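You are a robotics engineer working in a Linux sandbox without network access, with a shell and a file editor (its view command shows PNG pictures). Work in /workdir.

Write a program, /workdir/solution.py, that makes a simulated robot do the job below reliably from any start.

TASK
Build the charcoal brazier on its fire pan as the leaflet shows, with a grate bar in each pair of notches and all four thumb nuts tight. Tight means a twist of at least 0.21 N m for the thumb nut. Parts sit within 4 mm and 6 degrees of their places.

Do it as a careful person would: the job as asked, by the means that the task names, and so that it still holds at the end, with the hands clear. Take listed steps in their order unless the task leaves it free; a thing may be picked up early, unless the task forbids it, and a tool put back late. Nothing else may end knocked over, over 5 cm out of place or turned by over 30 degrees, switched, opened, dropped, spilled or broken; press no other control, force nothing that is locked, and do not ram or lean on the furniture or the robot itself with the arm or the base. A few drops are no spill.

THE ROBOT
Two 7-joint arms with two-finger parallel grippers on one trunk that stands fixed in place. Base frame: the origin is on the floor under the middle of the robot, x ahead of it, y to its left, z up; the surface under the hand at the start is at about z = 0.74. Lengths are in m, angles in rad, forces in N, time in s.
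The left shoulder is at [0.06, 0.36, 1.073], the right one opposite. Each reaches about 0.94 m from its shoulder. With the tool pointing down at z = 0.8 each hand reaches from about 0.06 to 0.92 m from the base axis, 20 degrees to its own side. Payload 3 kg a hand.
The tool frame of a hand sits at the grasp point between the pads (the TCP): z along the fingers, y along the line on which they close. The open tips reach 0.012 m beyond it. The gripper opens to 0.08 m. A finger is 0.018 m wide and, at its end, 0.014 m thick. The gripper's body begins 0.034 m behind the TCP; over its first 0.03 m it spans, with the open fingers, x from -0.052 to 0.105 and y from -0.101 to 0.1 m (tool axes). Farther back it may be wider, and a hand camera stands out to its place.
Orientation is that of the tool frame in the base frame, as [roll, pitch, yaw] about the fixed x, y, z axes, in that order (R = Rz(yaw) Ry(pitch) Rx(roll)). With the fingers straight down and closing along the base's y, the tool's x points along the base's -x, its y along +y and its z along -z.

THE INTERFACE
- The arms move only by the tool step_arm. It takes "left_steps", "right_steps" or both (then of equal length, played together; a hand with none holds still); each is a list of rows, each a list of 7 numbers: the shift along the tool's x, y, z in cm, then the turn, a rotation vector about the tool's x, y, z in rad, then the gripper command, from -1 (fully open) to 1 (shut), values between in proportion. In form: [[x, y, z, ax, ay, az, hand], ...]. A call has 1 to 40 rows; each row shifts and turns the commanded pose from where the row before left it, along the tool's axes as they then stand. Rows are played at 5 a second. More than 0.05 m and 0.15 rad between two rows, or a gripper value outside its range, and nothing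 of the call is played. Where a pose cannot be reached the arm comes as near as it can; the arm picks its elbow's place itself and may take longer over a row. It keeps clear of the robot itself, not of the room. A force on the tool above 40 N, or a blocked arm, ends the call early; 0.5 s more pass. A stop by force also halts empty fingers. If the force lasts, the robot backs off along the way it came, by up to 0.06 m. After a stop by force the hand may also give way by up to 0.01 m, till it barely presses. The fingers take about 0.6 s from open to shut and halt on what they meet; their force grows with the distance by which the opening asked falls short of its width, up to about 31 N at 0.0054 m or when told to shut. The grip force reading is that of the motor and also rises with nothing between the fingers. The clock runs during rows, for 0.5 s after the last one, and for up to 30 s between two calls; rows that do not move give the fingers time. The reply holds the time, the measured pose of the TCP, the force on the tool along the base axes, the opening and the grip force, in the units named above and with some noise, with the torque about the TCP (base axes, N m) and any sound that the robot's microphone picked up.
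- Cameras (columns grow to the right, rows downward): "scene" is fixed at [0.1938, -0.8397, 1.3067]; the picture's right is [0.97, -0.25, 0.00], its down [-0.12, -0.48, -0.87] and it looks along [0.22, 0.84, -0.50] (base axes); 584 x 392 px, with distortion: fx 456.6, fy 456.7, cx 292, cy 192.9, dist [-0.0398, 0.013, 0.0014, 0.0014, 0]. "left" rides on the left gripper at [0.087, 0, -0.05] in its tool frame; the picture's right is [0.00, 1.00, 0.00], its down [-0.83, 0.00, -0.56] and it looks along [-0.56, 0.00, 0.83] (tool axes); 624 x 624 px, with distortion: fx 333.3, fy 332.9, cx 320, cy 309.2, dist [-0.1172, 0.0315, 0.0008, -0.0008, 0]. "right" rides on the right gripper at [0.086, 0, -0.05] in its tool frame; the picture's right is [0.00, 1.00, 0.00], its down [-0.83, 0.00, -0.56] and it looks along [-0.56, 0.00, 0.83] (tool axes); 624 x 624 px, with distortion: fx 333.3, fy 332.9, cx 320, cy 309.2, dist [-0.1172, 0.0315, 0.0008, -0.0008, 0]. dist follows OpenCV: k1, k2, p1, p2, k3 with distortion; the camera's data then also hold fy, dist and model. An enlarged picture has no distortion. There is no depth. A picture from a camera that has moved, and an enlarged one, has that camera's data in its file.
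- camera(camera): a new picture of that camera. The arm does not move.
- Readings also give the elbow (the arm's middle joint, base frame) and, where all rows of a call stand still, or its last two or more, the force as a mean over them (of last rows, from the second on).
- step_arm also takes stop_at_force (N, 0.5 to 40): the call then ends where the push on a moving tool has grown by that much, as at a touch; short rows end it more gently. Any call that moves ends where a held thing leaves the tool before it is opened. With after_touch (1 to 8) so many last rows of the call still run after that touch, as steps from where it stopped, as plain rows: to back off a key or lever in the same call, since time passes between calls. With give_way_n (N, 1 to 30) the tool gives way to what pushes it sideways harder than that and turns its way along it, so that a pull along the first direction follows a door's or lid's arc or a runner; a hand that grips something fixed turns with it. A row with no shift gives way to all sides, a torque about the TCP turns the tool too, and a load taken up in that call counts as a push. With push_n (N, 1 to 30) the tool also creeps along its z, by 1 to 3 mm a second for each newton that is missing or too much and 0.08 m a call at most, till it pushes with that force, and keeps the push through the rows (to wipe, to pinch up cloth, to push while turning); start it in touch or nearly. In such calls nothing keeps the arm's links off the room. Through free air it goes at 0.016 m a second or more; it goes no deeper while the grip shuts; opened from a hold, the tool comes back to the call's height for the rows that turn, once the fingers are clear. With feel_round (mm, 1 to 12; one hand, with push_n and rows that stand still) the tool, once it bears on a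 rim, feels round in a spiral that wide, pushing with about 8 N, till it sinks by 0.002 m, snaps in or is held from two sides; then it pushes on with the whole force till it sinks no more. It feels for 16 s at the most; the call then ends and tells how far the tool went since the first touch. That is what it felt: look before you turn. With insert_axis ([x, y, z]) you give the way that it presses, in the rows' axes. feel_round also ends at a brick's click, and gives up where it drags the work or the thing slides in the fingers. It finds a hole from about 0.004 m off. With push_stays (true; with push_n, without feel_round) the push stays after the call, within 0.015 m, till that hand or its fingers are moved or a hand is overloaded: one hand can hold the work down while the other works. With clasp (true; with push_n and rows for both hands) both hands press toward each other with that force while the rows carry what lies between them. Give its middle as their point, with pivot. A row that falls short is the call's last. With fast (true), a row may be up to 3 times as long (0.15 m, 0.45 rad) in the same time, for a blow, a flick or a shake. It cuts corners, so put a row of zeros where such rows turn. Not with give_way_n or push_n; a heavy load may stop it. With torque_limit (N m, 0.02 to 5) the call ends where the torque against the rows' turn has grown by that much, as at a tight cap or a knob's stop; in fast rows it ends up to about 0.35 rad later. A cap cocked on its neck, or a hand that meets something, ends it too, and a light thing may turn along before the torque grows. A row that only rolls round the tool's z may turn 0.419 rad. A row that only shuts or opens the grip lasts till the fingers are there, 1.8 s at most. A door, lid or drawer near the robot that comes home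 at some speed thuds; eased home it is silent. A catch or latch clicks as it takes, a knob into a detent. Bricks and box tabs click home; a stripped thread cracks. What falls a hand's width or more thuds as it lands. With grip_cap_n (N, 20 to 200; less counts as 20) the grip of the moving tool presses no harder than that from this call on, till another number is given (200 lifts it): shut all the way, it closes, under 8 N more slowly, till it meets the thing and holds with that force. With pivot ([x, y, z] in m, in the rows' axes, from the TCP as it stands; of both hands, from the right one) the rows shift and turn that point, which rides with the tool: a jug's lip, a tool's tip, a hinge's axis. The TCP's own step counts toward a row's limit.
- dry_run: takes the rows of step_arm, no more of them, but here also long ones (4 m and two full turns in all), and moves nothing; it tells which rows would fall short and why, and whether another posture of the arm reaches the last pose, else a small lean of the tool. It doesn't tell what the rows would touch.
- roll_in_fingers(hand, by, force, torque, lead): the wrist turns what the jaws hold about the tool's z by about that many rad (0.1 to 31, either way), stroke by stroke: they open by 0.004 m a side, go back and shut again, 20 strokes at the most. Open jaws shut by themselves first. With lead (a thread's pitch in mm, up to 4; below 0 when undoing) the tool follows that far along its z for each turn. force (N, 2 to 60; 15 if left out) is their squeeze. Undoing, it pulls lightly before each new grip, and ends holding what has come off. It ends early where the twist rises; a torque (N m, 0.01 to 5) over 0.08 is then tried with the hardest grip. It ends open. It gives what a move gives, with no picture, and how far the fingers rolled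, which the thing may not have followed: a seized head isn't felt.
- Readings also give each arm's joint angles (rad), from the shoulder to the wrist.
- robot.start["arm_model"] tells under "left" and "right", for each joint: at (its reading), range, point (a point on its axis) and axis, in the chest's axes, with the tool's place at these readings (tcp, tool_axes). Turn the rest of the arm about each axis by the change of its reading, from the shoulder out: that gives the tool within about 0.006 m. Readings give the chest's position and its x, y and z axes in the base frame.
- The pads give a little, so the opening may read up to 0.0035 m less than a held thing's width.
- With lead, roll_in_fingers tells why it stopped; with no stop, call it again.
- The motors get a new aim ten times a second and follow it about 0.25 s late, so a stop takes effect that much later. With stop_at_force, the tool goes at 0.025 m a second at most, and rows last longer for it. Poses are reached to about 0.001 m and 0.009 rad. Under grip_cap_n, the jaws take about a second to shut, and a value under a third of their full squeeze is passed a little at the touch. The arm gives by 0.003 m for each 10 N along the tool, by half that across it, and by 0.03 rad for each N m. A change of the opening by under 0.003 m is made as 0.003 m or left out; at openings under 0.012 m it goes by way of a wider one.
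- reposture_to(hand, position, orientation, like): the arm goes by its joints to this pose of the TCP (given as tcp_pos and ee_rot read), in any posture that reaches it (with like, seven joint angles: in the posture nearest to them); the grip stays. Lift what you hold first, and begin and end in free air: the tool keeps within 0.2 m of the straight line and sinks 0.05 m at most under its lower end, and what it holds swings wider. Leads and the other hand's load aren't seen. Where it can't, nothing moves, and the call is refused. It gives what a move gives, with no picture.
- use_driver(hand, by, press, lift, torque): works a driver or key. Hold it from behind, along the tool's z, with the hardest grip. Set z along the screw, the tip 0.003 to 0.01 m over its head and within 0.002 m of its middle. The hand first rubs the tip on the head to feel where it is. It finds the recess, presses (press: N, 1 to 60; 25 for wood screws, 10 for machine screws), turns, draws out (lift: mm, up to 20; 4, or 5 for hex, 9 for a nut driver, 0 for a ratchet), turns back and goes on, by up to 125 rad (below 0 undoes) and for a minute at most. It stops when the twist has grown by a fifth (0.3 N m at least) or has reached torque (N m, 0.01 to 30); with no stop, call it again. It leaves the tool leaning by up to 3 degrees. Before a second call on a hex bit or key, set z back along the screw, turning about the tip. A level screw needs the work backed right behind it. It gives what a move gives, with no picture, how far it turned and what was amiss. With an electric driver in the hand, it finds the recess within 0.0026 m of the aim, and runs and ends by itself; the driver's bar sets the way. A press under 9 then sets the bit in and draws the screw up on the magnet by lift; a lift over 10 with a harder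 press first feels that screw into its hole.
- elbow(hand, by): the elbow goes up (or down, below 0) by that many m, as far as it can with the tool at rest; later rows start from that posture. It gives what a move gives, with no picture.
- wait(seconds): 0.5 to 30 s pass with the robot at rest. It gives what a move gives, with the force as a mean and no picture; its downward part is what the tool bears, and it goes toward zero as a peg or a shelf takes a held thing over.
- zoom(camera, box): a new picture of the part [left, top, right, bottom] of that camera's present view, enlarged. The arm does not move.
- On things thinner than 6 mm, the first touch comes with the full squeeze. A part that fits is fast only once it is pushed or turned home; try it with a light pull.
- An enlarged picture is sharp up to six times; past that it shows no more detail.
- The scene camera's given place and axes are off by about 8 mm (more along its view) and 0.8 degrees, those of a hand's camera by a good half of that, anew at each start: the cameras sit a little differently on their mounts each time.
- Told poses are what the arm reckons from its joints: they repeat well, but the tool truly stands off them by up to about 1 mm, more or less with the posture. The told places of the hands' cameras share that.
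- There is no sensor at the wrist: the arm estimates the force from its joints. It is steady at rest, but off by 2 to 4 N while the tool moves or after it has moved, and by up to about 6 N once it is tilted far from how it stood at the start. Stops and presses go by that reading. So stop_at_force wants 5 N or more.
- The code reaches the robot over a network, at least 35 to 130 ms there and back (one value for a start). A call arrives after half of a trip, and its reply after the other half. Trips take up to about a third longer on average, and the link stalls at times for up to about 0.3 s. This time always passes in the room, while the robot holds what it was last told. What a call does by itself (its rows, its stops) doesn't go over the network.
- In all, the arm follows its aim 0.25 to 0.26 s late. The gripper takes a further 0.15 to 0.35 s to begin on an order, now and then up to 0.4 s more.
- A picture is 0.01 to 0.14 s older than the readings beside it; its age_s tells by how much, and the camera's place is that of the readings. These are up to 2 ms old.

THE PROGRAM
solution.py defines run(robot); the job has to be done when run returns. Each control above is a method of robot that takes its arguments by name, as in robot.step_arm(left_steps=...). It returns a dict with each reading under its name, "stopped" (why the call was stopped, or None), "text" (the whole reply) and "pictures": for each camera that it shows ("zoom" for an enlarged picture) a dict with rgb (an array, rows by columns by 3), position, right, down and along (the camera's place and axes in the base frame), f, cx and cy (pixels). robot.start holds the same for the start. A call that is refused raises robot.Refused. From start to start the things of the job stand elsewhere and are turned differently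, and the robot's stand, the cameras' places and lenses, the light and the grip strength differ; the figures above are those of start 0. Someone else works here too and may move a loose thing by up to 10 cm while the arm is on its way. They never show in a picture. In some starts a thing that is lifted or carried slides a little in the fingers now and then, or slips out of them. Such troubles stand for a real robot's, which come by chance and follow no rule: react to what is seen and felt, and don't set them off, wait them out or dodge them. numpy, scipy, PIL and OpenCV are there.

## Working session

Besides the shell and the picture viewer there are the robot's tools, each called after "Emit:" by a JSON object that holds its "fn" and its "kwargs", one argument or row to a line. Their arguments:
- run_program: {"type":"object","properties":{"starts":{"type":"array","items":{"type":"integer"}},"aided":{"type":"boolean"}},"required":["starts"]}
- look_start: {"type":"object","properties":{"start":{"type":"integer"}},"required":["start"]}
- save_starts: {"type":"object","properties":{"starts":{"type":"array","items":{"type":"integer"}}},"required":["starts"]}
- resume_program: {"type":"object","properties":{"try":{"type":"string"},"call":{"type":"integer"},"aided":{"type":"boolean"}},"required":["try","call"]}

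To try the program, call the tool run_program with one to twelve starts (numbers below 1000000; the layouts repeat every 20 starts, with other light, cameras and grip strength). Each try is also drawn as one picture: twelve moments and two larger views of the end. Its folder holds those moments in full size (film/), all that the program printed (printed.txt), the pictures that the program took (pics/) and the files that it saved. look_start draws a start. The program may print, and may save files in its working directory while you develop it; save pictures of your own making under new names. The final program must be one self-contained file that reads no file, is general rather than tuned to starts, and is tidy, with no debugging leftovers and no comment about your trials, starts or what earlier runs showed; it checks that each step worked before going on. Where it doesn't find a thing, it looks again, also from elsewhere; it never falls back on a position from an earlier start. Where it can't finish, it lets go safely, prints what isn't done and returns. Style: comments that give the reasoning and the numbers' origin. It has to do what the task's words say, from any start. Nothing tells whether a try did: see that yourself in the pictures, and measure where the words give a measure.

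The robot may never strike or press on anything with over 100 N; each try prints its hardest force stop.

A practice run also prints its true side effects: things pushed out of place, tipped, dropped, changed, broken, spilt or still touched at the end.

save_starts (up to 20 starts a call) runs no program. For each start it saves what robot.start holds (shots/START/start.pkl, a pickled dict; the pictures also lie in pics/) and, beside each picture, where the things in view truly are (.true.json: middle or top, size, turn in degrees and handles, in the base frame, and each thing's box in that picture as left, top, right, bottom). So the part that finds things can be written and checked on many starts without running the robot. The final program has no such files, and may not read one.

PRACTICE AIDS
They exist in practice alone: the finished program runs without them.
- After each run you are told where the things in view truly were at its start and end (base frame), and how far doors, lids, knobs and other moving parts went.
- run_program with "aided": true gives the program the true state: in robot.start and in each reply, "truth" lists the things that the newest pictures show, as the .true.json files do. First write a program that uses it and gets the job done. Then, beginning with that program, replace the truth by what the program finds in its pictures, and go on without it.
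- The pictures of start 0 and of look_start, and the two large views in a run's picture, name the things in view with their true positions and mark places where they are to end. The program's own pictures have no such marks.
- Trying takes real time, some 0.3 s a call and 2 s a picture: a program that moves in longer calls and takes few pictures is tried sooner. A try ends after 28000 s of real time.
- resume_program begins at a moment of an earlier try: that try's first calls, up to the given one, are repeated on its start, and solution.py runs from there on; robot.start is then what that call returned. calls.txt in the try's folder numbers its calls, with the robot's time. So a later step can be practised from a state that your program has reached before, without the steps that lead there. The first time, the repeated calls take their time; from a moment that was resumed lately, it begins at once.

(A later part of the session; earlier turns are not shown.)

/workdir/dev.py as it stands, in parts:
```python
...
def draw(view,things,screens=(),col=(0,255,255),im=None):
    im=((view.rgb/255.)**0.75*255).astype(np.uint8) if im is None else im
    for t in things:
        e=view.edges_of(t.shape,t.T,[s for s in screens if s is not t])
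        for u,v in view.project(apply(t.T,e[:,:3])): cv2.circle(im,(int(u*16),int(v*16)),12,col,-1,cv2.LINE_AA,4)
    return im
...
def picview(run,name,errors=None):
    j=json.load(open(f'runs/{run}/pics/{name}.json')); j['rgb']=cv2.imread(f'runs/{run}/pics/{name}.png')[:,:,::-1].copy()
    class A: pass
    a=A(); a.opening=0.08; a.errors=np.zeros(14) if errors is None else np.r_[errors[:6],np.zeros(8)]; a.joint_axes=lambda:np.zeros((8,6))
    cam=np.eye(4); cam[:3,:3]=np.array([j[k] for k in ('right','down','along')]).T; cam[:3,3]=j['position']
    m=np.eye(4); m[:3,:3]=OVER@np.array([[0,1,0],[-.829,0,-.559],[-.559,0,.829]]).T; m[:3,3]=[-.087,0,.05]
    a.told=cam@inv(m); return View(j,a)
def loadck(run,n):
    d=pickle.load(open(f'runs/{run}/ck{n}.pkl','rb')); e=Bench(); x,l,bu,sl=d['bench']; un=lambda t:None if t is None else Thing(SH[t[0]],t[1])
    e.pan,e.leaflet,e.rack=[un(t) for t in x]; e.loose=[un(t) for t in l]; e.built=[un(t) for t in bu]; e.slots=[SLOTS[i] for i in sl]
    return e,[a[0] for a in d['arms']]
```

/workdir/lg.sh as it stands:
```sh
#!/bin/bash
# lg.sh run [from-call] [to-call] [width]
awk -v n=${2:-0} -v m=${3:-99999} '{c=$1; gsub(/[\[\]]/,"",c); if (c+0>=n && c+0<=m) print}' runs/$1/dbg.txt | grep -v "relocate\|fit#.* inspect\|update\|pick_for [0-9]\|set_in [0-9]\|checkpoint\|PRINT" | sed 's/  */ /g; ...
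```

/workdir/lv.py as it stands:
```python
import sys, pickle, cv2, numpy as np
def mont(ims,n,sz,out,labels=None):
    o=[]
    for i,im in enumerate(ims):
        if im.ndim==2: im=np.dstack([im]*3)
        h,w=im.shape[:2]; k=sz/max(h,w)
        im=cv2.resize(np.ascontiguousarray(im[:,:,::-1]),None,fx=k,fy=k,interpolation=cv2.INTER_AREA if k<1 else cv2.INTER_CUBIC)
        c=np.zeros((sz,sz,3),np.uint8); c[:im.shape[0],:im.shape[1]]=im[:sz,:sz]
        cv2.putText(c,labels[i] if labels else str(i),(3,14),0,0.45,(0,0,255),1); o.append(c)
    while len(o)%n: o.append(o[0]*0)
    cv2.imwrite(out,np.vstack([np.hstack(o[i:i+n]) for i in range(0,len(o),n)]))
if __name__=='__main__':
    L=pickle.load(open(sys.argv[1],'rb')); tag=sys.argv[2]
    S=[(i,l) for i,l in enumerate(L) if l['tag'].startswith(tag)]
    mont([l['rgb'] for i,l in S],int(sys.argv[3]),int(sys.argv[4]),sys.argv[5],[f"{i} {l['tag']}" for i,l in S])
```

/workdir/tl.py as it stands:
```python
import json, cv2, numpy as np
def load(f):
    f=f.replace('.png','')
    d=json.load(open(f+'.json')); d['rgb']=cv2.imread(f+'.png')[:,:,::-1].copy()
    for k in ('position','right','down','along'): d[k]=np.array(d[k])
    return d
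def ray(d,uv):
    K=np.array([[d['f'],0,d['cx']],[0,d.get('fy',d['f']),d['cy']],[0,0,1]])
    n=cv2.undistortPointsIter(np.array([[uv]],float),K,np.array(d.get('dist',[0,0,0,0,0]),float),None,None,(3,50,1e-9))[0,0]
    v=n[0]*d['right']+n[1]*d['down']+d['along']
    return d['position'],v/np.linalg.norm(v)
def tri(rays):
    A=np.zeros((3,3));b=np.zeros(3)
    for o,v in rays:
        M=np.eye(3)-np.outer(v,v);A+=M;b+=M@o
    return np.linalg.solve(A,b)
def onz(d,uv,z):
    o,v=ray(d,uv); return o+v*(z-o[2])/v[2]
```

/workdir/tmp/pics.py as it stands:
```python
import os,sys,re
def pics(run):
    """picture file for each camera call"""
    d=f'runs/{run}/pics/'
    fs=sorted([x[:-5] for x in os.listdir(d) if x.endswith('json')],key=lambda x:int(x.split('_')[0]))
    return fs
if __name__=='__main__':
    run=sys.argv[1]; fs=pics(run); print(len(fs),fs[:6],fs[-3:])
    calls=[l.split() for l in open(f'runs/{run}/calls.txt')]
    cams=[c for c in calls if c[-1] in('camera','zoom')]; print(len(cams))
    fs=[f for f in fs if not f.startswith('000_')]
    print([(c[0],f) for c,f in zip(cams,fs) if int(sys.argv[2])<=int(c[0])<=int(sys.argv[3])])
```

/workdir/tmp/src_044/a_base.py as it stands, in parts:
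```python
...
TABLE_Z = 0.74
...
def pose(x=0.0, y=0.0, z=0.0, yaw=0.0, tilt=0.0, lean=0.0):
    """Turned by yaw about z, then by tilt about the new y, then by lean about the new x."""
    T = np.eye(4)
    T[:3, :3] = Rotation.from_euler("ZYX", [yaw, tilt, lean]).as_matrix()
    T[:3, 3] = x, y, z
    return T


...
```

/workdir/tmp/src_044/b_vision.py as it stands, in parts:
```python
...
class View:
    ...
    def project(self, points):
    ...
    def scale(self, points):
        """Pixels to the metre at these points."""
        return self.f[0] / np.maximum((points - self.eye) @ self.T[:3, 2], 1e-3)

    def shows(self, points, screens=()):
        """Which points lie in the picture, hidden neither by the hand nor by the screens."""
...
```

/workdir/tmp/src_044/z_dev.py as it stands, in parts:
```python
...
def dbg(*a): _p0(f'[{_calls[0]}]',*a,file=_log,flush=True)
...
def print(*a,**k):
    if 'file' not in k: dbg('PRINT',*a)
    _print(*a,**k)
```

```bash
cd /workdir && for s in 405 408 409; do echo == $s; grep -n "force\b.*above\|over 40\|exceed\|blocked\|too much\|overload" runs/044_start$s/dbg.txt | cut -c1-330 | head -5; grep -n -i "force stop\|hardest" runs/044_start$s/calls.txt | head; done; head -c 600 runs/044_start405/calls.txt
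```

```text
== 405
== 408
== 409
1 1.4 s step_arm
2 3.9 s reposture_to
3 4.8 s step_arm
4 6.5 s reposture_to
5 6.6 s dry_run
6 8.8 s step_arm
7 8.9 s camera
8 10.6 s dry_run
9 13.0 s step_arm
10 13.1 s camera
11 13.2 s zoom
12 13.8 s zoom
13 14.3 s zoom
14 14.8 s zoom
15 15.4 s dry_run
16 18.7 s step_arm
17 18.8 s camera
18 18.9 s zoom
19 19.3 s zoom
20 19.9 s zoom
21 20.4 s zoom
22 21.1 s dry_run
23 24.3 s step_arm
24 24.4 s camera
25 24.5 s zoom
26 24.9 s zoom
27 25.2 s zoom
28 25.5 s zoom
29 25.9 s dry_run
30 29.7 s step_arm
31 29.8 s camera
32 29.9 s zoom
33 30.3 s zoom
34 30.6 s zoom
35 30.9 s zoom
36 31.5 s dry_run
37 3
```

```bash
cd /workdir && ./lg.sh 044_start410 1860 2320 190 | grep -v "unwind\|detours\| dry \|fit#\|true in hand" | head -90
```

```text
[1870] measure_pan [450.3 61. 0. ] [0.74, 0.8, 0.57, 0.59] #460
[1906] inspect None
[1913] measure_pan [450.3 61.3 0. ] [0.7, 0.67, 0.63] #473
[1924] take left thumb nut [356.4 257.6 -90. ] w 0.027 g 43.9 F [-1.3 -0.1 0.4]
[1935] lower 5.9 [] [-0.8 0. 5.9 0. -0.1 -0.2] [-1.4 -0.7 1. ]
[1936] step_arm left p [0.3527 0.1751 0.8842] F [-0.2, -0.8, 1.4] w 0.027 | went: [-0.0022, -0.0006, -0.0002] it sank and bears again, or is held from two sides; the commanded pose is now th
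[1937] lower -1.1 [] [-1.3 -2.5 -1.1 -0.1 -0.1 -0.5] [0.4 -0.5 1.9]
[1937] set_in [400, 270, 270, 270, 270, 270, 270, 270, 270, 270, 270, 270]
[1938] roll_in_fingers left p [0.3533 0.1749 0.8799] F [-1.7, 0.5, 1.4] w 0.0422 | fingers rolled: 19.199 strokes: 7
[1940] roll_in_fingers left p [0.353 0.1746 0.8811] F [-0.9, -1.0, 0.2] w 0.0422 | fingers rolled: 15.708 strokes: 6
[1941] roll_in_fingers left p [0.353 0.1747 0.8807] F [-0.9, -0.6, 0.8] w 0.0422 | fingers rolled: 2.356 strokes: 3 stopped: the twist at the wrist rose to the torque asked for
[1956] holds_fast True [2, 0, 0, 2, 2, 6, 6, 4, 2, 0, 2, 6]
[1965] inspect [-2.1 -0.2 0.6 0. 0. 0. ]
[1982] take right thumb nut [290.4 177.9 0. ] w 0.027 g 44.2 F [-0.9 -0.5 -2. ]
[1986] lower 1.9 [] [0.5 -0.2 1.8 -0. -0.4 0. ] [0.2 -0.6 -3. ]
[1988] set_down [640. -147. 747. 45. 0. 0.]
[1988] shunt True thumb nut [290.4 177.9 747. 0. 0. 0. ]
[1996] measure_pan [449.4 61.2 0.5] [0.76, 0.84, 0.76, 0.6] #489
[2007] take right thumb nut [640.5 -146.7 45. ] w 0.027 g 43.9 F [-1. -1. -3.2]
[2020] lower 5.5 [] [-0.5 -0.5 5.5 0. 0.1 0.2] [-0.5 -1.3 -2.4]
[2021] step_arm right p [0.5427 0.1778 0.8843] F [-2.0, -6.7, 9.5] w 0.027 | went: [-0.0002, -0.0003, -0.0004]
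[2022] lower -1.3 [] [-1.2 -0.1 -1.3 -1.1 0.2 -0.3] [-3.1 -6.8 11.1]
[2022] set_in [400, 270, 270, 270, 270, 270, 270, 270, 270, 270, 270, 270]
[2023] roll_in_fingers right p [0.5423 0.1768 0.8817] F [-0.1, 0.0, -3.7] w 0.0422 | fingers rolled: 18.326 strokes: 7
[2025] roll_in_fingers right p [0.5428 0.1759 0.88 ] F [-0.1, -0.7, -3.3] w 0.0422 | fingers rolled: 15.708 strokes: 6
[2027] roll_in_fingers right p [0.5426 0.176 0.8806] F [0.0, -0.6, -4.9] w 0.0422 | fingers rolled: 4.677 strokes: 6 stopped: the twist at the wrist rose to the torque asked for
[2042] holds_fast True [6, 2, 0, 0, 2, 4, 6, 6, 2, 0, 0, 2]
[2051] inspect [-0.5 -0.4 0.6 -0. 0. 0. ]
[2052] shunt False thumb nut [586.7 84.8 747. 0. 0. 0. ]
[2052] topple False [578.5 58.4 753.5 -126.1 0. 0. ]
[2052] drag False [586.7 84.8 747. 0. 0. 0. ]
[2063] measure_pan [448.6 61.1 0.5] [0.73, 0.87, 0.57, 0.6] #501
[2069] slid force [16.1 -0.1 0.4] 0.002
[2085] measure_pan [416.7 60.6 1.1] [0.25, 0.13, 0.23, 0.3, 0.73, 0.88, 0.6, 0.62] #509
[2113] slide_brazier True thumb nut [170.4 21. 7. -1.1]
[2113] shunt False thumb nut [586.7 84.6 747. 0. 0. 0. ]
[2148] stroke 0.004 [593.3 93.1 774.5 -178.9 0. 0. ] [576.2 57. 774.5 -178.9 0. 0. ]
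[2148] topple True [578. 59.9 753.5 -124.4 0. 0. ]
[2160] measure_pan [416.9 60.1 1.1] [0.2, 0.17, 0.25, 0.21, 0.77, 0.77, 0.72, 0.71] #526
[2171] take right thumb nut [587.5 84.4 180. ] w 0.0276 g 44.4 F [-1.1 -0.3 -3.8]
[2182] lower -1.0 [] [-0.3 0.1 -1. 0.2 0.1 0.1] [-0.7 -2. -2.5]
[2182] set_in [400, 400, 400, 276, 276, 276, 276, 276, 276, 276, 276, 276]
[2183] roll_in_fingers right p [0.5138 -0.0531 0.8808] F [-0.4, 0.0, -4.1] w 0.0438 | fingers rolled: 19.024 strokes: 7
[2185] roll_in_fingers right p [0.514 -0.0528 0.8817] F [-0.2, 0.2, -3.8] w 0.0436 | fingers rolled: 15.708 strokes: 6
[2186] roll_in_fingers right p [0.5139 -0.0529 0.881 ] F [0.3, -0.5, -4.1] w 0.0432 | fingers rolled: 3.211 strokes: 4 stopped: the twist at the wrist rose to the torque asked for
[2201] holds_fast True [0, 2, 4, 6, 6, 2, 0, 2, 4, 6, 6, 2]
[2210] inspect [0.4 -0.1 1. 0. 0. 0. ]
[2211] shunt False thumb nut [561. 37.1 747. 0. 0. 0. ]
[2250] stroke 0.004 [556. 37.1 768.1 180. -17.2 0. ] [571. 67.1 768.1 180. -17.2 0. ]
[2250] drag True [561.7 37.7 747. 0. 0. 0. ]
[2258] measure_pan [417.2 60.2 1.2] [0.73, 0.76, 0.83, 0.7] #540
[2269] take right thumb nut [577.2 66.7 180. ] w 0.0276 g 44.3 F [-0.3 -1.8 -3.2]
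[2280] lower 5.6 [] [-0.2 0.2 5.6 -0.3 -0.1 0.1] [0.9 -1.6 -3.7]
[2281] step_arm right p [0.3238 -0.0575 0.8842] F [-0.5, -0.6, -2.5] w 0.0276 | went: [0.0, -0.0001, 0.0] it sank and bears again, or is held from two sides; the commanded pose is now the me
[2282] lower -0.7 [] [-0.4 0.1 -0.7 -0.3 -0.5 0. ] [-2.3 -2. 3.2]
[2282] set_in [400, 276, 276, 276, 276, 276, 276, 276, 276, 276, 276, 276]
[2283] roll_in_fingers right p [0.3231 -0.0571 0.8819] F [-1.0, -1.1, -3.9] w 0.0436 | fingers rolled: 18.151 strokes: 7
[2285] roll_in_fingers right p [0.3235 -0.056 0.8789] F [0.0, -1.1, -3.4] w 0.0432 | fingers rolled: 15.708 strokes: 6
[2287] roll_in_fingers right p [0.3231 -0.0568 0.8801] F [-0.1, -1.0, -3.4] w 0.0422 | fingers rolled: 4.084 strokes: 4 stopped: the twist at the wrist rose to the torque asked for
[2303] holds_fast True [0, 2, 6, 6, 6, 2, 0, 2, 6, 6, 6, 2]
[2312] inspect [-0.5 -0.3 0.8 -0. 0. 0. ]
```

```bash
cd /workdir && for s in 405 408 409; do echo == $s; grep "stopped" runs/044_start$s/dbg.txt | grep -v "FORCE\|roll_in" | sed 's/  */ /g' | cut -c1-330 | head -5; done
```

```text
== 405
[629] step_arm right p [0.3259 0.2118 0.9259] F [-0.7, -0.5, 1.0] w 0.0 | heard: thud stopped in row 5 (right hand): the held thing left the tool; the commanded pose is now the measured one
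[1159] step_arm left p [0.5287 0.3779 0.7615] F [5.0, 0.5, 6.0] w 0.0268 | stops so far: 1, the hardest at 82 N stopped in row 1 (left hand): the force on the tool passed its limit at 82 N (the readings are from after the stop); the commanded pose is now the measured one
[1279] step_arm left p [ 0.4306 -0.1921 0.9134] F [0.8, -0.5, 0.8] w 0.0 | heard: thud stops so far: 1, the hardest at 82 N stopped in row 9 (left hand): the held thing left the tool; the commanded pose is now the measured one
[1356] step_arm left p [0.4047 0.1744 0.8839] F [4.3, -2.1, 0.9] w 0.0271 | the left tool went since the first touch: [0.0, 0.0, 0.0] stops so far: 1, the hardest at 82 N stopped in row 5 (left hand): it sank and bears again, or is held from two sides; the commanded pose is now the measured one
[1676] step_arm right p [ 0.5959 -0.1357 0.8689] F [-1.0, -1.5, -0.1] w 0.0 | stops so far: 1, the hardest at 82 N stopped in row 3 (right hand): the held thing left the tool; the commanded pose is now the measured one
== 408
[303] step_arm right p [ 0.4605 -0.3771 0.8246] F [1.3, -1.1, -0.9] w 0.0257 | stops so far: 1, the hardest at 60 N stopped in row 1 (right hand): the force on the tool passed its limit at 60 N (the readings are from after the stop); the commanded pose is now the measured one
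[855] step_arm left p [0.4897 0.352 0.78 ] F [0.1, -0.6, -1.4] w 0.0 | stops so far: 1, the hardest at 60 N stopped in row 4 (left hand): the held thing left the tool; the commanded pose is now the measured one
[1396] step_arm right p [ 0.5944 -0.1846 0.9331] F [0.5, -1.1, -0.8] w 0.0 | heard: thud stops so far: 1, the hardest at 60 N stopped in row 9 (right hand): the held thing left the tool; the commanded pose is now the measured one
[1463] step_arm right p [ 0.5938 -0.1865 0.9157] F [0.7, -1.0, -1.6] w 0.0 | heard: thud stops so far: 1, the hardest at 60 N stopped in row 6 (right hand): the held thing left the tool; the commanded pose is now the measured one
== 409
[868] step_arm left p [0.6192 0.1119 0.7649] F [-0.2, 2.0, 2.1] w 0.009 | stops so far: 1, the hardest at 40 N stopped in row 6 (left hand): the force on the tool passed its limit at 40 N (the readings are from after the stop); the commanded pose is now the measured one
[1138] step_arm left p [ 0.4631 -0.1044 0.8681] F [0.6, 0.9, -1.0] w 0.0255 | the left tool went since the first touch: [-0.0016, 0.0009, -0.0078] stops so far: 1, the hardest at 40 N stopped in row 5 (left hand): it sank and bears again, or is held from two sides; the commanded pose is now the measured one
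[1705] step_arm left p [ 0.5446 -0.1066 0.8847] F [-0.4, 1.0, 2.5] w 0.0271 | the left tool went since the first touch: [-0.0005, 0.0007, -0.0061] stops so far: 1, the hardest at 40 N stopped in row 5 (left hand): it sank and bears again, or is held from two sides; the commanded pose is now the measured one
[1766] step_arm left p [ 0.3547 -0.1038 0.8841] F [0.5, 0.3, 1.9] w 0.0276 | the left tool went since the first touch: [-0.0003, 0.001, -0.0069] stops so far: 1, the hardest at 40 N stopped in row 5 (left hand): it sank and bears again, or is held from two sides; the commanded pose is now the measured one
```

```bash
cd /workdir && awk '{c=$1; gsub(/[\[\]]/,"",c); if (c+0>=1140 && c+0<=1175) print}' runs/044_start405/dbg.txt | sed 's/  */ /g' | cut -c1-260; sed -n 1150,1165p runs/044_start405/calls.txt; echo; awk '{c=$1; gsub(/[\[\]]/,"",c); if (c+0>=290 && c+0<=310) print}' runs/044_start408/dbg.txt | sed 's/  */ /g' | cut -c1-260; sed -n 294,306p runs/044_start408/calls.txt
```

```text
[1142] fit#203 inspect top rail 0.88 [ 0.3 -0.6 -0.9 0.1 0. 0. ]
[1142] fit#204 inspect top rail 0.88 [ 0.3 -0.6 -8.8 0.1 0.1 0. ]
[1142] inspect [ 0.3 -0.6 0. 0.1 0. 0. ] 4s
[1143] checkpoint 13
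[1144] pick_for 0s
[1151] measure_pan [500.2 59.3 -0. ] [0.74, 0.72, 0.57, 0.54] #208 1s
[1154] fit#209 relocate top rail 0.85 [-1. -0.1 0. -0.1 0. 0. ]
[1156] fit#210 relocate top rail 0.83 [ 0.2 0.3 0. -0. 0. 0. ]
[1159] step_arm left p [0.5287 0.3779 0.7615] F [5.0, 0.5, 6.0] w 0.0268 | stops so far: 1, the hardest at 82 N stopped in row 1 (left hand): the force on the tool passed its limit at 82 N (the readings are from after the stop); the commanded pose is now the m
[1160] take TROUBLE the top rail slipped out of the fingers
[1160] PRINT the top rail slipped out of the fingers
[1164] unwind left 0s
[1171] measure_pan [500.2 59.4 -0.1] [0.79, 0.68, 0.54, 0.53] #214 1s
1150 1695.1 s zoom
1151 1695.4 s zoom
1152 1695.9 s dry_run
1153 1701.5 s step_arm
1154 1701.6 s camera
1155 1706.8 s step_arm
1156 1706.9 s camera
1157 1708.5 s step_arm
1158 1710.5 s step_arm
1159 1711.9 s step_arm
1160 1713.3 s step_arm
1161 1714.7 s step_arm
1162 1719.3 s step_arm
1163 1720.9 s step_arm
1164 1724.0 s reposture_to
1165 1724.2 s dry_run

[293] measure_pan [499.3 9.6 0. ] [0.74, 0.58, 0.67, 0.51] #47 1s
[297] fit#48 relocate post 0.92 [ 0.5 0.5 0. -0.2 0. 0. ]
[300] fit#49 relocate post 0.89 [-0.1 -0.3 0. 0. 0. 0. ]
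[303] step_arm right p [ 0.4605 -0.3771 0.8246] F [1.3, -1.1, -0.9] w 0.0257 | stops so far: 1, the hardest at 60 N stopped in row 1 (right hand): the force on the tool passed its limit at 60 N (the readings are from after the stop); the commanded pose is now 
[304] take right post [ 460.8 -377.1 -10.4] w 0.0257 g 30.0 F [ 2.2 -0.9 -2.8] q [ 0.1 0. -0.1 2.7 0. 0.4 0.1] 1s
[307] true in hand [ 0.6 0.4 -40.1] tilt 1
[308] fit#50 held 0.79 [ 0. -40.5] -> [ -0.5 1.1 -40.3 -0.3 0.4 0.6]
[308] fit#51 held 0.79 [ 0. -40.5] -> [ -0.4 1.1 -40.3 -0.3 0.4 0.6]
294 389.1 s dry_run
295 393.3 s step_arm
296 393.4 s camera
297 393.5 s zoom
298 398.5 s step_arm
299 398.6 s camera
300 398.7 s zoom
301 400.1 s step_arm
302 402.1 s step_arm
303 403.1 s step_arm
304 404.5 s step_arm
305 404.6 s dry_run
306 409.0 s step_arm
```

```bash
cd /workdir && grep -H "passed its limit" runs/0[234]*_start*/dbg.txt | sed 's/  */ /g; s/runs\///; s/\/dbg.txt//; s/stops so far.*stopped in/@/; s/(the readings.*//; s/the force on the tool passed its limit//' | cut -c1-170 | tail -40; echo; cat runs/0[34]*_start*/dbg.txt | grep -c "\] take [lr]"
```

```text
026_start11:[1423] PRINT Setback: the right arm was stopped: stopped in row 1 (right hand):  at 40 N 
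026_start11:[1426] step_arm right p [ 0.2624 -0.2345 0.7544] F [2.0, -0.3, 1.6] w 0.0274 | @ row 1 (right hand):  at 40 N 
026_start11:[1426] set_down TROUBLE the right arm was stopped: stopped in row 1 (right hand):  at 40 N 
026_start11:[1426] PRINT Setback: the right arm was stopped: stopped in row 1 (right hand):  at 40 N 
026_start11:[1431] step_arm right p [ 0.2618 -0.2339 0.7548] F [1.3, 1.4, -1.0] w 0.0274 | @ row 23 (right hand):  at 96 N 
026_start11:[1513] step_arm right p [ 0.2621 -0.2342 0.7546] F [0.5, 1.2, -0.1] w 0.044 | @ row 6 (right hand):  at 137 N 
026_start11:[1513] take TROUBLE the right arm was stopped: stopped in row 6 (right hand):  at 137 N 
026_start11:[1513] shunt TROUBLE the right arm was stopped: stopped in row 6 (right hand):  at 137 N 
026_start11:[1513] pick_for TROUBLE the right arm was stopped: stopped in row 6 (right hand):  at 137 N 
026_start11:[1513] PRINT Setback: the right arm was stopped: stopped in row 6 (right hand):  at 137 N 
026_start6:[1327] step_arm right p [ 0.3089 -0.3643 0.754 ] F [0.1, 0.8, 0.3] w 0.0438 | @ row 6 (right hand):  at 40 N 
026_start6:[1327] take TROUBLE the right arm was stopped: stopped in row 6 (right hand):  at 40 N 
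026_start6:[1327] shunt TROUBLE the right arm was stopped: stopped in row 6 (right hand):  at 40 N 
026_start6:[1327] pick_for TROUBLE the right arm was stopped: stopped in row 6 (right hand):  at 40 N 
026_start6:[1327] PRINT Setback: the right arm was stopped: stopped in row 6 (right hand):  at 40 N 
028_start4:[1112] step_arm right p [ 0.3595 -0.3592 0.7524] F [0.0, -0.1, -1.5] w 0.026 | @ row 1 (right hand):  at 53 N 
028_start4:[1112] grip stopped in row 1 (right hand):  at 53 N 
028_start4:[1131] step_arm right p [ 0.2791 -0.3604 0.755 ] F [-0.2, 1.1, -1.2] w 0.0238 | @ row 1 (right hand):  at 41 N 
028_start4:[1131] grip stopped in row 1 (right hand):  at 41 N 
030_start15:[153] step_arm left p [ 0.3042 -0.2086 0.8249] F [-2.0, 0.4, 1.6] w 0.0257 | @ row 2 (left hand):  at 40 N 
032_start10:[845] step_arm left p [0.4763 0.3803 0.7545] F [1.7, 1.7, -0.3] w 0.0257 | @ row 1 (left hand):  at 40 N 
034_start1:[66] step_arm left p [0.4185 0.422 0.7551] F [1.3, -0.3, 0.3] w 0.0499 | @ row 8 (left hand):  at 40 N 
034_start1:[67] PRINT bar op 0.05 tilt 0.5 n 12 z 0.2 [ 3. 1. 10.] [ 1. -1. 0.] stopped in row 8 (left hand):  at 40 N 
034_start1:[72] step_arm left p [0.45 0.4222 0.768 ] F [0.7, 0.6, 0.2] w 0.0499 | @ row 3 (left hand):  at 40 N 
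035_start107:[1344] step_arm right p [ 0.4006 -0.1576 0.9439] F [-1.1, -1.8, 1.0] w 0.0259 | @ row 24 (right hand):  at 65 N 
035_start107:[1344] set_down TROUBLE the right arm was stopped: stopped in row 24 (right hand):  at 65 N 
035_start107:[1344] shunt TROUBLE the right arm was stopped: stopped in row 24 (right hand):  at 65 N 
035_start107:[1344] pick_for TROUBLE the right arm was stopped: stopped in row 24 (right hand):  at 65 N 
035_start107:[1344] PRINT the right arm was stopped: stopped in row 24 (right hand):  at 65 N 
035_start107:[1347] step_arm right p [ 0.3213 -0.082 0.9167] F [-0.9, 0.4, -1.6] w 0.0259 | @ row 21 (right hand):  at 152 N 
035_start107:[1347] set_down TROUBLE the right arm was stopped: stopped in row 21 (right hand):  at 152 N 
035_start107:[1347] PRINT the right arm was stopped: stopped in row 21 (right hand):  at 152 N 
040_start203:[909] step_arm left p [0.5587 0.3979 0.7544] F [-11.1, -0.2, 36.8] w 0.0258 | @ row 1 (left hand):  at 54 N 
040_start213:[1755] roll_in_fingers right p [ 0.3035 -0.1056 0.8795] F [2.8, -0.3, -0.1] w 0.0278 | stops so far: 1, the hardest at 40 N stopped:  at 40 N 
042_start208:[230] step_arm left p [0.4065 0.126 0.8491] F [0.6, 1.1, -0.2] w 0.0258 | @ row 14 (left hand):  at 40 N 
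042_start208:[318] step_arm right p [ 0.4062 -0.1037 0.8493] F [-0.8, -1.8, 1.6] w 0.0258 | @ row 4 (right hand):  at 40 N 
042_start219:[359] step_arm right p [ 0.3564 -0.1084 0.8487] F [-0.7, 0.7, 0.8] w 0.026 | @ row 14 (right hand):  at 40 N 
044_start405:[1159] step_arm left p [0.5287 0.3779 0.7615] F [5.0, 0.5, 6.0] w 0.0268 | @ row 1 (left hand):  at 82 N 
044_start408:[303] step_arm right p [ 0.4605 -0.3771 0.8246] F [1.3, -1.1, -0.9] w 0.0257 | @ row 1 (right hand):  at 60 N 
044_start409:[868] step_arm left p [0.6192 0.1119 0.7649] F [-0.2, 2.0, 2.1] w 0.009 | @ row 6 (left hand):  at 40 N 

1359
```

```bash
cd /workdir && awk '{c=$1; gsub(/[\[\]]/,"",c); if (c+0>=870 && c+0<=1090) print}' runs/044_start411/dbg.txt | grep -v "unwind\|measure_pan\|PRINT" | sed 's/  */ /g' | cut -c1-330 | head -50; ls runs/044_start411/pics | wc -l; ls runs/044_start411/pics | sed -n 1,3p
```

```text
[872] take left grate bar [549.2 470. -44.7] w 0.0097 g 32.8 F [ 0.9 0. -1.6] q [ 0. 0.4 -0.2 2.4 0.3 0.3 -1.3] 1s
[872] detours [] 0 0s
[874] INJECT drop grate bar [138.4 289.8 167.8 -61.2]
[875] step_arm left p [0.5375 0.3498 0.9076] F [-0.4, 0.3, 0.8] w 0.0238 | heard: thud
[876] set_in TROUBLE the grate bar was let go
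[883] ODD grate bar [0.519, 0.284, 0.755] 120.0 81
[913] update [('top rai', 426, 358), ('top rai', 501, 359), ('grate b', 558, 218), ('thumb n', 263, -234), ('thumb n', 335, -145), ('thumb n', 606, 251), ('thumb n', 584, 205)] 81s
[923] fit#163 inspect grate bar -0.01 [-2.2 -2.2 2. 1.8 0. 0. ]
[923] fit#164 inspect grate bar 0.05 [ -3. -5. -15.1 -1.4 -9.9 0.1]
[923] inspect None 5s
[927] dry shunt right: row 4, 5, 6 (row 4: the arm is stretched; short by 0.035 m and 0.105 rad; no clear posture reaches the last pose from here;
[928] dry shunt right: row 5, 6, 7 (row 5: the arm is stretched; short by 0.031 m and 0.052 rad; no clear posture reaches the last pose from here;
[935] fit#165 relocate grate bar 0.71 [-0. -1. 0. -0.1 0. 0. ]
[937] fit#166 relocate grate bar 0.86 [ 1. -0.2 0. -0. 0. 0. ]
[939] take TROUBLE the left hand met something on its way down
[939] shunt TROUBLE the left hand met something on its way down
[939] pick_for TROUBLE the left hand met something on its way down
[975] update [('top rai', 426, 358), ('top rai', 501, 358), ('grate b', 558, 218), ('thumb n', 263, -234), ('thumb n', 336, -145), ('thumb n', 606, 251), ('thumb n', 584, 205), ('grate b', 431, 68)] 49s
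[985] fit#171 inspect grate bar -0.01 [-2.8 0.7 0.9 0.4 0. 0. ]
[985] fit#172 inspect grate bar 0.03 [ -3.6 3.5 -12.1 0.6 -7.8 -0. ]
[985] inspect None 4s
[990] fit#173 relocate grate bar 0.77 [ 0.2 -0.7 0. -0. 0. 0. ]
[992] fit#174 relocate grate bar 0.81 [ 0.6 -0.1 -0. -0. 0. 0. ]
[994] take TROUBLE the left hand met something on its way down
[994] shunt TROUBLE the left hand met something on its way down
[994] pick_for TROUBLE the left hand met something on its way down
[1030] update [('top rai', 426, 358), ('top rai', 500, 359), ('thumb n', 263, -234), ('thumb n', 335, -145), ('thumb n', 606, 252), ('thumb n', 583, 205)] 79s
[1040] fit#179 inspect grate bar 0.01 [-0.9 2.1 -2.1 -1.9 0. 0. ]
[1040] fit#180 inspect grate bar 0.02 [-1.9 4. -8.3 -1.6 2.4 -0. ]
[1040] inspect None 4s
[1040] pick_for TROUBLE no grate bar was found that can be taken
[1075] update [('top rai', 426, 358), ('top rai', 501, 359), ('thumb n', 263, -234), ('thumb n', 335, -145), ('thumb n', 606, 251), ('thumb n', 583, 205)] 69s
[1085] fit#185 inspect grate bar -0.02 [ 2.4 1.4 -0.3 -1.8 0. 0. ]
[1085] fit#186 inspect grate bar 0.05 [ -5.3 -1.8 -10.2 0.3 -11.4 -0. ]
[1085] inspect None 4s
[1085] pick_for TROUBLE no grate bar was found that can be taken
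[1085] FAILED 10
[1086] checkpoint 10
[1086] pick_for TROUBLE no grate bar was found that can be taken
2512
000_left.json
000_left.png
000_right.json
```

```bash
cd /workdir && awk '{c=$1; gsub(/[\[\]]/,"",c); if (c+0>=255 && c+0<=618) print}' runs/044_start406/dbg.txt | grep  "left the tool\|update\|take\|ODD\|shunt\|stand_up\|drag" | sed 's/  */ /g' | cut -c1-420 | head -30; cat dev.py | head -60
```

```text
[258] take right post [ 430.1 -552.3 -0.3] w 0.026 g 39.2 F [ 1.2 -1.5 -2.3] q [-0.2 0.1 -0.3 2.7 0.1 0.4 -0.5] 1s
[260] step_arm right p [ 0.456 -0.3917 0.9863] F [0.4, -2.3, 0.9] w 0.0 | heard: thud stopped in row 9 (right hand): the held thing left the tool; the commanded pose is now the measured one
[296] update [('notched', 387, -300), ('notched', 432, -306), ('vented ', 476, -312), ('vented ', 521, -319), ('post', 239, -387), ('post', 449, -431), ('top rai', 537, 360), ('top rai', 432, 246), ('grate b', 284, 306), ('grate b', 324, 290), ('grate b', 225, 128), ('grate b', 369, 296), ('thumb n', 634, 226), ('thumb n', 330, -539), ('thumb n', 309, -364), ('thumb n', 531, 162)] 84s
[325] step_arm right p [ 0.4491 -0.4309 0.8505] F [-0.2, -1.6, -0.7] w 0.0 | stopped in row 4 (right hand): the held thing left the tool; the commanded pose is now the measured one
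[325] take TROUBLE the post slipped out of the fingers
[332] ODD grooved post [0.44, -0.412, 0.787] 121.0 20
[362] update [('notched', 386, -300), ('notched', 431, -306), ('vented ', 475, -312), ('vented ', 520, -318), ('post', 239, -387), ('top rai', 536, 360), ('top rai', 432, 246), ('grate b', 369, 297), ('grate b', 284, 307), ('grate b', 324, 291), ('grate b', 225, 129), ('thumb n', 530, 162), ('thumb n', 330, -539), ('thumb n', 633, 227), ('thumb n', 309, -364)] 156s
[385] take right post [ 239.1 -387. 49.7] w 0.0257 g 40.3 F [-0.9 0. -2. ] q [-1.1 -0.4 0.9 3. 0.6 1.1 -0.1] 1s
[391] shunt True post [ 239.1 -387. 785. 49.7 0. 0. ] 2s
[410] take right post [ 431.8 -552.1 -0.3] w 0.0257 g 39.8 F [ 1. -0.2 -1.6] q [-1.2 0.1 0.7 2.7 -0.2 0.4 -0.3] 1s
[412] step_arm right p [ 0.4333 -0.5484 0.9736] F [1.3, -2.2, 0.7] w 0.0 | stopped in row 5 (right hand): the held thing left the tool; the commanded pose is now the measured one
[448] update [('notched', 386, -300), ('notched', 431, -306), ('vented ', 475, -313), ('vented ', 520, -319), ('post', 430, -553), ('top rai', 432, 246), ('top rai', 536, 360), ('grate b', 284, 306), ('grate b', 369, 297), ('grate b', 225, 128), ('grate b', 324, 290), ('thumb n', 330, -539), ('thumb n', 633, 227), ('thumb n', 309, -363), ('thumb n', 530, 162)] 169s
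[477] take right post [ 430.3 -552.6 -0.7] w 0.026 g 40.0 F [ 0.9 -1.2 -2.1] q [-0.3 0.1 -0.2 2.7 0. 0.4 -0.5] 1s
[479] step_arm right p [ 0.4527 -0.4173 0.9846] F [1.0, -2.1, -0.8] w 0.0 | heard: thud stopped in row 9 (right hand): the held thing left the tool; the commanded pose is now the measured one
[515] update [('notched', 387, -300), ('notched', 432, -306), ('vented ', 476, -312), ('vented ', 521, -319), ('post', 445, -459), ('top rai', 537, 360), ('top rai', 432, 246), ('grate b', 284, 306), ('grate b', 324, 290), ('grate b', 369, 296), ('grate b', 225, 128), ('thumb n', 634, 227), ('thumb n', 330, -539), ('thumb n', 309, -364), ('thumb n', 531, 162)] 183s
[544] take right post [ 445.3 -458.7 23.7] w 0.026 g 39.6 F [ 1.3 -1.4 -2.3] q [-0.1 0. -0.2 2.7 0. 0.4 -0.7] 1s
[567] pick_for TROUBLE no post was found that can be taken
[567] PRINT no post was found that can be taken
[603] update [('notched', 386, -300), ('notched', 431, -306), ('vented ', 476, -312), ('vented ', 520, -318), ('top rai', 536, 360), ('top rai', 432, 246), ('grate b', 368, 296), ('grate b', 284, 307), ('grate b', 324, 291), ('grate b', 224, 129), ('thumb n', 633, 227), ('thumb n', 530, 162), ('thumb n', 330, -539), ('thumb n', 309, -363)] 169s
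[613] pick_for TROUBLE no post was found that can be taken
[613] PRINT no post was found that can be taken
import glob, pickle, numpy as np, cv2, sys
np.set_printoptions(precision=4, suppress=True, linewidth=200)
exec(''.join(open(f).read() for f in sorted(glob.glob('src/[a-y]_*.py'))), globals())
from lv import mont
FLIPD=np.diag([-1.,1,-1])
class FakeArm:
    def __init__(s,l,errors=None):
        s.told=np.eye(4); s.told[:3,:3]=l['R']@FLIPD; s.told[:3,3]=l['p']; s.opening=l['w']; s.errors=np.zeros(13) if errors is None else errors
    def joint_axes(s): return np.zeros((7,6))
def draw(view,things,screens=(),col=(0,255,255),im=None):
    im=((view.rgb/255.)**0.75*255).astype(np.uint8) if im is None else im
    for t in things:
        e=view.edges_of(t.shape,t.T,[s for s in screens if s is not t])
        for u,v in view.project(apply(t.T,e[:,:3])): cv2.circle(im,(int(u*16),int(v*16)),12,col,-1,cv2.LINE_AA,4)
    return im
def undump(d):
    v=View.__new__(View); v.__dict__.update(d); v.fields={}; return v
def load(s):
    f=glob.glob(f'runs/009_start{s}/log.pkl')+glob.glob(f'runs/007_start{s}/log.pkl')
    o=pickle.load(open(f[0],'rb'))
    return [undump(d) for d in o['survey']], o
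def ray(v,uv):
    p=cv2.undistortPoints(np.array([[uv]],float),np.array([[v.f[0],0,v.centre[0]],[0,v.f[1],v.centre[1]],[0,0,1]]),None if v.dist is None else np.array(v.dist))[0,0]
    d=v.T[:3,:3]@np.r_[p,1]; return v.eye,d/np.linalg.norm(d)
def tri(obs):
    A=0;b=0
    for v,uv in obs:
        e,d=ray(v,uv); M=np.eye(3)-np.outer(d,d); A=A+M; b=b+M@e
    return np.linalg.solve(A,b)
def onz(v,uv,z):
    e,d=ray(v,uv); return e+d*(z-e[2])/d[2]
STARTS=[0,1,2,3,4,5,6,7,8,9,11,12,13,14]
SH={x.name:x for x in (POST,WIND,SIDE,BAR,RAIL,NUT,STUD,PAN,RACK,LEAFLET,FALLEN,UPTURNED,WHEEL)}
def p6(T): return np.r_[T[:3,3]*1000,np.degrees(angles(T))].round(1)
def loadfit(run,n):
    V,name,T,fr,scr,about,step,R,m=pickle.load(open(f'runs/{run}/fit{n:03d}.pkl','rb'))
    return [undump(v) for v in V],SH[name],T,[Thing(SH[a],b) for a,b in scr],R
import json
def picview(run,name,errors=None):
    j=json.load(open(f'runs/{run}/pics/{name}.json')); j['rgb']=cv2.imread(f'runs/{run}/pics/{name}.png')[:,:,::-1].copy()
    class A: pass
    a=A(); a.opening=0.08; a.errors=np.zeros(14) if errors is None else np.r_[errors[:6],np.zeros(8)]; a.joint_axes=lambda:np.zeros((8,6))
    cam=np.eye(4); cam[:3,:3]=np.array([j[k] for k in ('right','down','along')]).T; cam[:3,3]=j['position']
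    m=np.eye(4); m[:3,:3]=OVER@np.array([[0,1,0],[-.829,0,-.559],[-.559,0,.829]]).T; m[:3,3]=[-.087,0,.05]
    a.told=cam@inv(m); return View(j,a)
def loadck(run,n):
    d=pickle.load(open(f'runs/{run}/ck{n}.pkl','rb')); e=Bench(); x,l,bu,sl=d['bench']; un=lambda t:None if t is None else Thing(SH[t[0]],t[1])
    e.pan,e.leaflet,e.rack=[un(t) for t in x]; e.loose=[un(t) for t in l]; e.built=[un(t) for t in bu]; e.slots=[SLOTS[i] for i in sl]
    return e,[a[0] for a in d['arms']]
```

```bash
cd /workdir && ls runs/044_start406/pics | grep png | sed -n '170,200p' | tr '\n' ' '; echo; grep -c "camera\|zoom" runs/044_start406/calls.txt; cat lv.py; cat tmp/tl.py
```

```text
438_zoom.png 439_zoom.png 440_zoom.png 441_zoom.png 445_right.png 446_zoom.png 448_right.png 449_zoom.png 461_right.png 462_zoom.png 463_zoom.png 464_zoom.png 465_zoom.png 468_right.png 471_right.png 475_right.png 478_right.png 483_left.png 486_left.png 489_left.png 492_left.png 498_right.png 499_zoom.png 502_right.png 503_zoom.png 507_right.png 508_zoom.png 509_zoom.png 510_zoom.png 511_zoom.png 514_right.png 
249
import sys, pickle, cv2, numpy as np
def mont(ims,n,sz,out,labels=None):
    o=[]
    for i,im in enumerate(ims):
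        if im.ndim==2: im=np.dstack([im]*3)
        h,w=im.shape[:2]; k=sz/max(h,w)
        im=cv2.resize(np.ascontiguousarray(im[:,:,::-1]),None,fx=k,fy=k,interpolation=cv2.INTER_AREA if k<1 else cv2.INTER_CUBIC)
        c=np.zeros((sz,sz,3),np.uint8); c[:im.shape[0],:im.shape[1]]=im[:sz,:sz]
        cv2.putText(c,labels[i] if labels else str(i),(3,14),0,0.45,(0,0,255),1); o.append(c)
    while len(o)%n: o.append(o[0]*0)
    cv2.imwrite(out,np.vstack([np.hstack(o[i:i+n]) for i in range(0,len(o),n)]))
if __name__=='__main__':
    L=pickle.load(open(sys.argv[1],'rb')); tag=sys.argv[2]
    S=[(i,l) for i,l in enumerate(L) if l['tag'].startswith(tag)]
    mont([l['rgb'] for i,l in S],int(sys.argv[3]),int(sys.argv[4]),sys.argv[5],[f"{i} {l['tag']}" for i,l in S])
import sys,os,json,numpy as np
sys.path.insert(0,'/workdir'); sys.path.insert(0,'/workdir/tmp')
from dev import *
from pics import pics
run,a,b=sys.argv[1],int(sys.argv[2]),int(sys.argv[3])
calls=[l.split() for l in open(f'runs/{run}/calls.txt')]
cams=[c for c in calls if c[-1] in('camera','zoom')]; fs=[f for f in pics(run) if not f.startswith('000_')]
P={c[0]:f for c,f in zip(cams,fs)}; out=[]
for c in calls:
    if a<=int(c[0])<=b:
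        if c[-1]=='camera':
            v=picview(run,P[c[0]]); out.append(f"\n{c[0]} {c[1]}s {P[c[0]]} {p6(v.hand).round().astype(int).tolist()}")
        else: out.append({'step_arm':'s','dry_run':'d','zoom':'z','reposture_to':'R','roll_in_fingers':'O'}.get(c[-1],c[-1]))
print(''.join(o if o[0]!='\n' else o+' ' for o in out))
```

View /workdir/runs/044_start411/fit165.jpg

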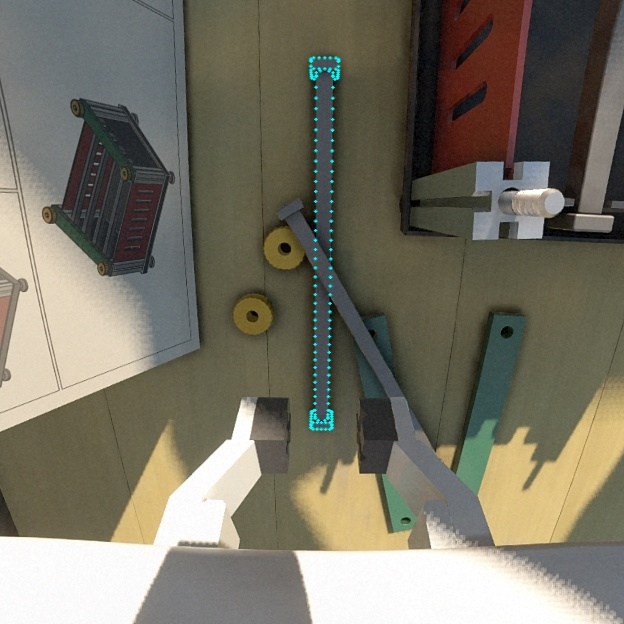

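```bash
cd /workdir && cat tmp/pics.py; grep -H "ODD" runs/04[0-4]_start*/dbg.txt | sed 's/runs\///; s/\/dbg.txt//; s/  */ /g' | cut -c1-100; for r in 040 041 042; do echo $r $(ls -d runs/${r}_* | wc -l) $(cat runs/${r}_*/dbg.txt | grep -c "PRINT.*slipped out"); done; echo 043 $(cat runs/043_*/printed.txt | grep -c "slipped out"); cat runs/04[0-4]_*/printed.txt runs/044_*/dbg.txt | grep -o "\(Setback:\|PRINT\) the [a-z ]* slipped out" | sed 's/^[A-Za-z:]* //' | sort | uniq -c
```

```text
import os,sys,re
def pics(run):
    """picture file for each camera call"""
    d=f'runs/{run}/pics/'
    fs=sorted([x[:-5] for x in os.listdir(d) if x.endswith('json')],key=lambda x:int(x.split('_')[0]))
    return fs
if __name__=='__main__':
    run=sys.argv[1]; fs=pics(run); print(len(fs),fs[:6],fs[-3:])
    calls=[l.split() for l in open(f'runs/{run}/calls.txt')]
    cams=[c for c in calls if c[-1] in('camera','zoom')]; print(len(cams))
    fs=[f for f in fs if not f.startswith('000_')]
    print([(c[0],f) for c,f in zip(cams,fs) if int(sys.argv[2])<=int(c[0])<=int(sys.argv[3])])
040_start215:[429] ODD vented wind plate [0.545, -0.196, 0.791] -78.0 6
040_start215:[564] ODD notched side plate [0.42, -0.222, 0.791] -78.0 6
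040_start215:[564] ODD notched side plate [0.464, -0.213, 0.791] -78.0 6
042_start202:[431] ODD vented wind plate [0.635, -0.268, 0.791] -80.0 6
042_start202:[565] ODD notched side plate [0.508, -0.29, 0.791] -80.0 4
042_start202:[565] ODD notched side plate [0.553, -0.282, 0.791] -80.0 4
042_start215:[340] ODD vented wind plate [0.501, -0.205, 0.791] -78.0 6
042_start224:[154] ODD notched side plate [0.479, -0.096, 0.791] -114.0 6
044_start401:[1221] ODD top rail [0.449, -0.002, 0.871] -178.0 7
044_start406:[332] ODD grooved post [0.44, -0.412, 0.787] 121.0 20
044_start410:[217] ODD thumb nut [0.577, 0.058, 0.75] -27.0 33
044_start411:[883] ODD grate bar [0.519, 0.284, 0.755] 120.0 81
044_start411:[1569] ODD grate bar [0.522, 0.286, 0.756] 119.0 81
044_start411:[1630] ODD grate bar [0.526, 0.287, 0.756] 121.0 82
044_start411:[2945] ODD thumb nut [0.516, 0.316, 0.766] 176.0 6
044_start411:[3072] ODD grate bar [0.555, 0.308, 0.758] 128.0 7
044_start411:[3072] ODD thumb nut [0.552, 0.352, 0.755] 28.0 130
040 12 17
041 1 0
042 12 11
043 11
      1 the fallen post slipped out
     14 the grate bar slipped out
      2 the notched side plate slipped out
     13 the post slipped out
     25 the thumb nut slipped out
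      6 the top rail slipped out
      1 the upturned nut slipped out
      6 the vented wind plate slipped out
```

```bash
cd /workdir && cat > tmp/sv.py <<'EOF'
import sys,os,json,re,time,numpy as np
sys.path.insert(0,'/workdir'); sys.path.insert(0,'/workdir/tmp')
from dev import *
import dev
from pics import pics
def callpics(run):
    calls=[l.split() for l in open(f'runs/{run}/calls.txt')]
    cams=[c for c in calls if c[-1] in('camera','zoom')]; fs=[f for f in pics(run) if not f.startswith('000_')]
    return [(int(c[0]),c[-1],f) for c,f in zip(cams,fs)]
def survey(run,call):
    cks=sorted(int(f[2:-4]) for f in os.listdir(f'runs/{run}') if f.startswith('ck'))
    e,errs=loadck(run,max(c for c in cks if c<=call))
    # the latest pan
    for l in open(f'runs/{run}/dbg.txt'):
        m=re.match(r'\[(\d+)\] measure_pan \[\s*(\S+)\s+(\S+)\s+([^\]\s]+)',l)
        if m and int(m[1])<=call: e.pan.T=pose(float(m[2])/1e3,float(m[3])/1e3,TABLE_Z,np.radians(float(m[4])))
    P=[p for p in callpics(run) if call-32<p[0]<=call]
    while any(p[1]=='zoom' for p in P): P=P[1:]
    return [picview(run,f,errs[0 if 'left' in f else 1]) for c,k,f in P],e
def updates(run): return [int(m[1]) for m in (re.match(r'\[(\d+)\] update',l) for l in open(f'runs/{run}/dbg.txt')) if m]
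def crops(views,at,half,out,things=(),n=4,sz=300):
    ims=[]
    for v in sorted(views,key=lambda v:np.linalg.norm(v.eye-at)):
        if v.shows(np.array(at)):
            u,w=v.project(np.array(at)).astype(int); h=int(half*v.scale(np.array(at)))
            im=cv2.copyMakeBorder(draw(v,things),h,h,h,h,cv2.BORDER_CONSTANT); ims.append(im[w:w+2*h,u:u+2*h])
    ims=(ims+[np.zeros((9,9,3),np.uint8)]*n)[:n]
    if out: mont(ims,n,sz,out)
    return ims
EOF
cat > tmp/s1.py <<'EOF'
from sv import *
ims=[]
for run,call,at,h in (('044_start406',603,(.44,-.412,.787),.09),('044_start407',1215,(.62,.25,.75),.12),('044_start410',250,(.577,.058,.75),.05),('044_start411',2600,(.53,.28,.755),.12)):
    u=updates(run); call=min(u,key=lambda c:abs(c-call)); V,e=survey(run,call); print(run,call,len(V)); ims+=crops(V,at,h,None)
mont(ims,4,250,'tmp/a.png')
EOF
./py tmp/s1.py
```

```text
044_start406 603 8
044_start407 1205 8
044_start410 247 8
044_start411 2594 8
```

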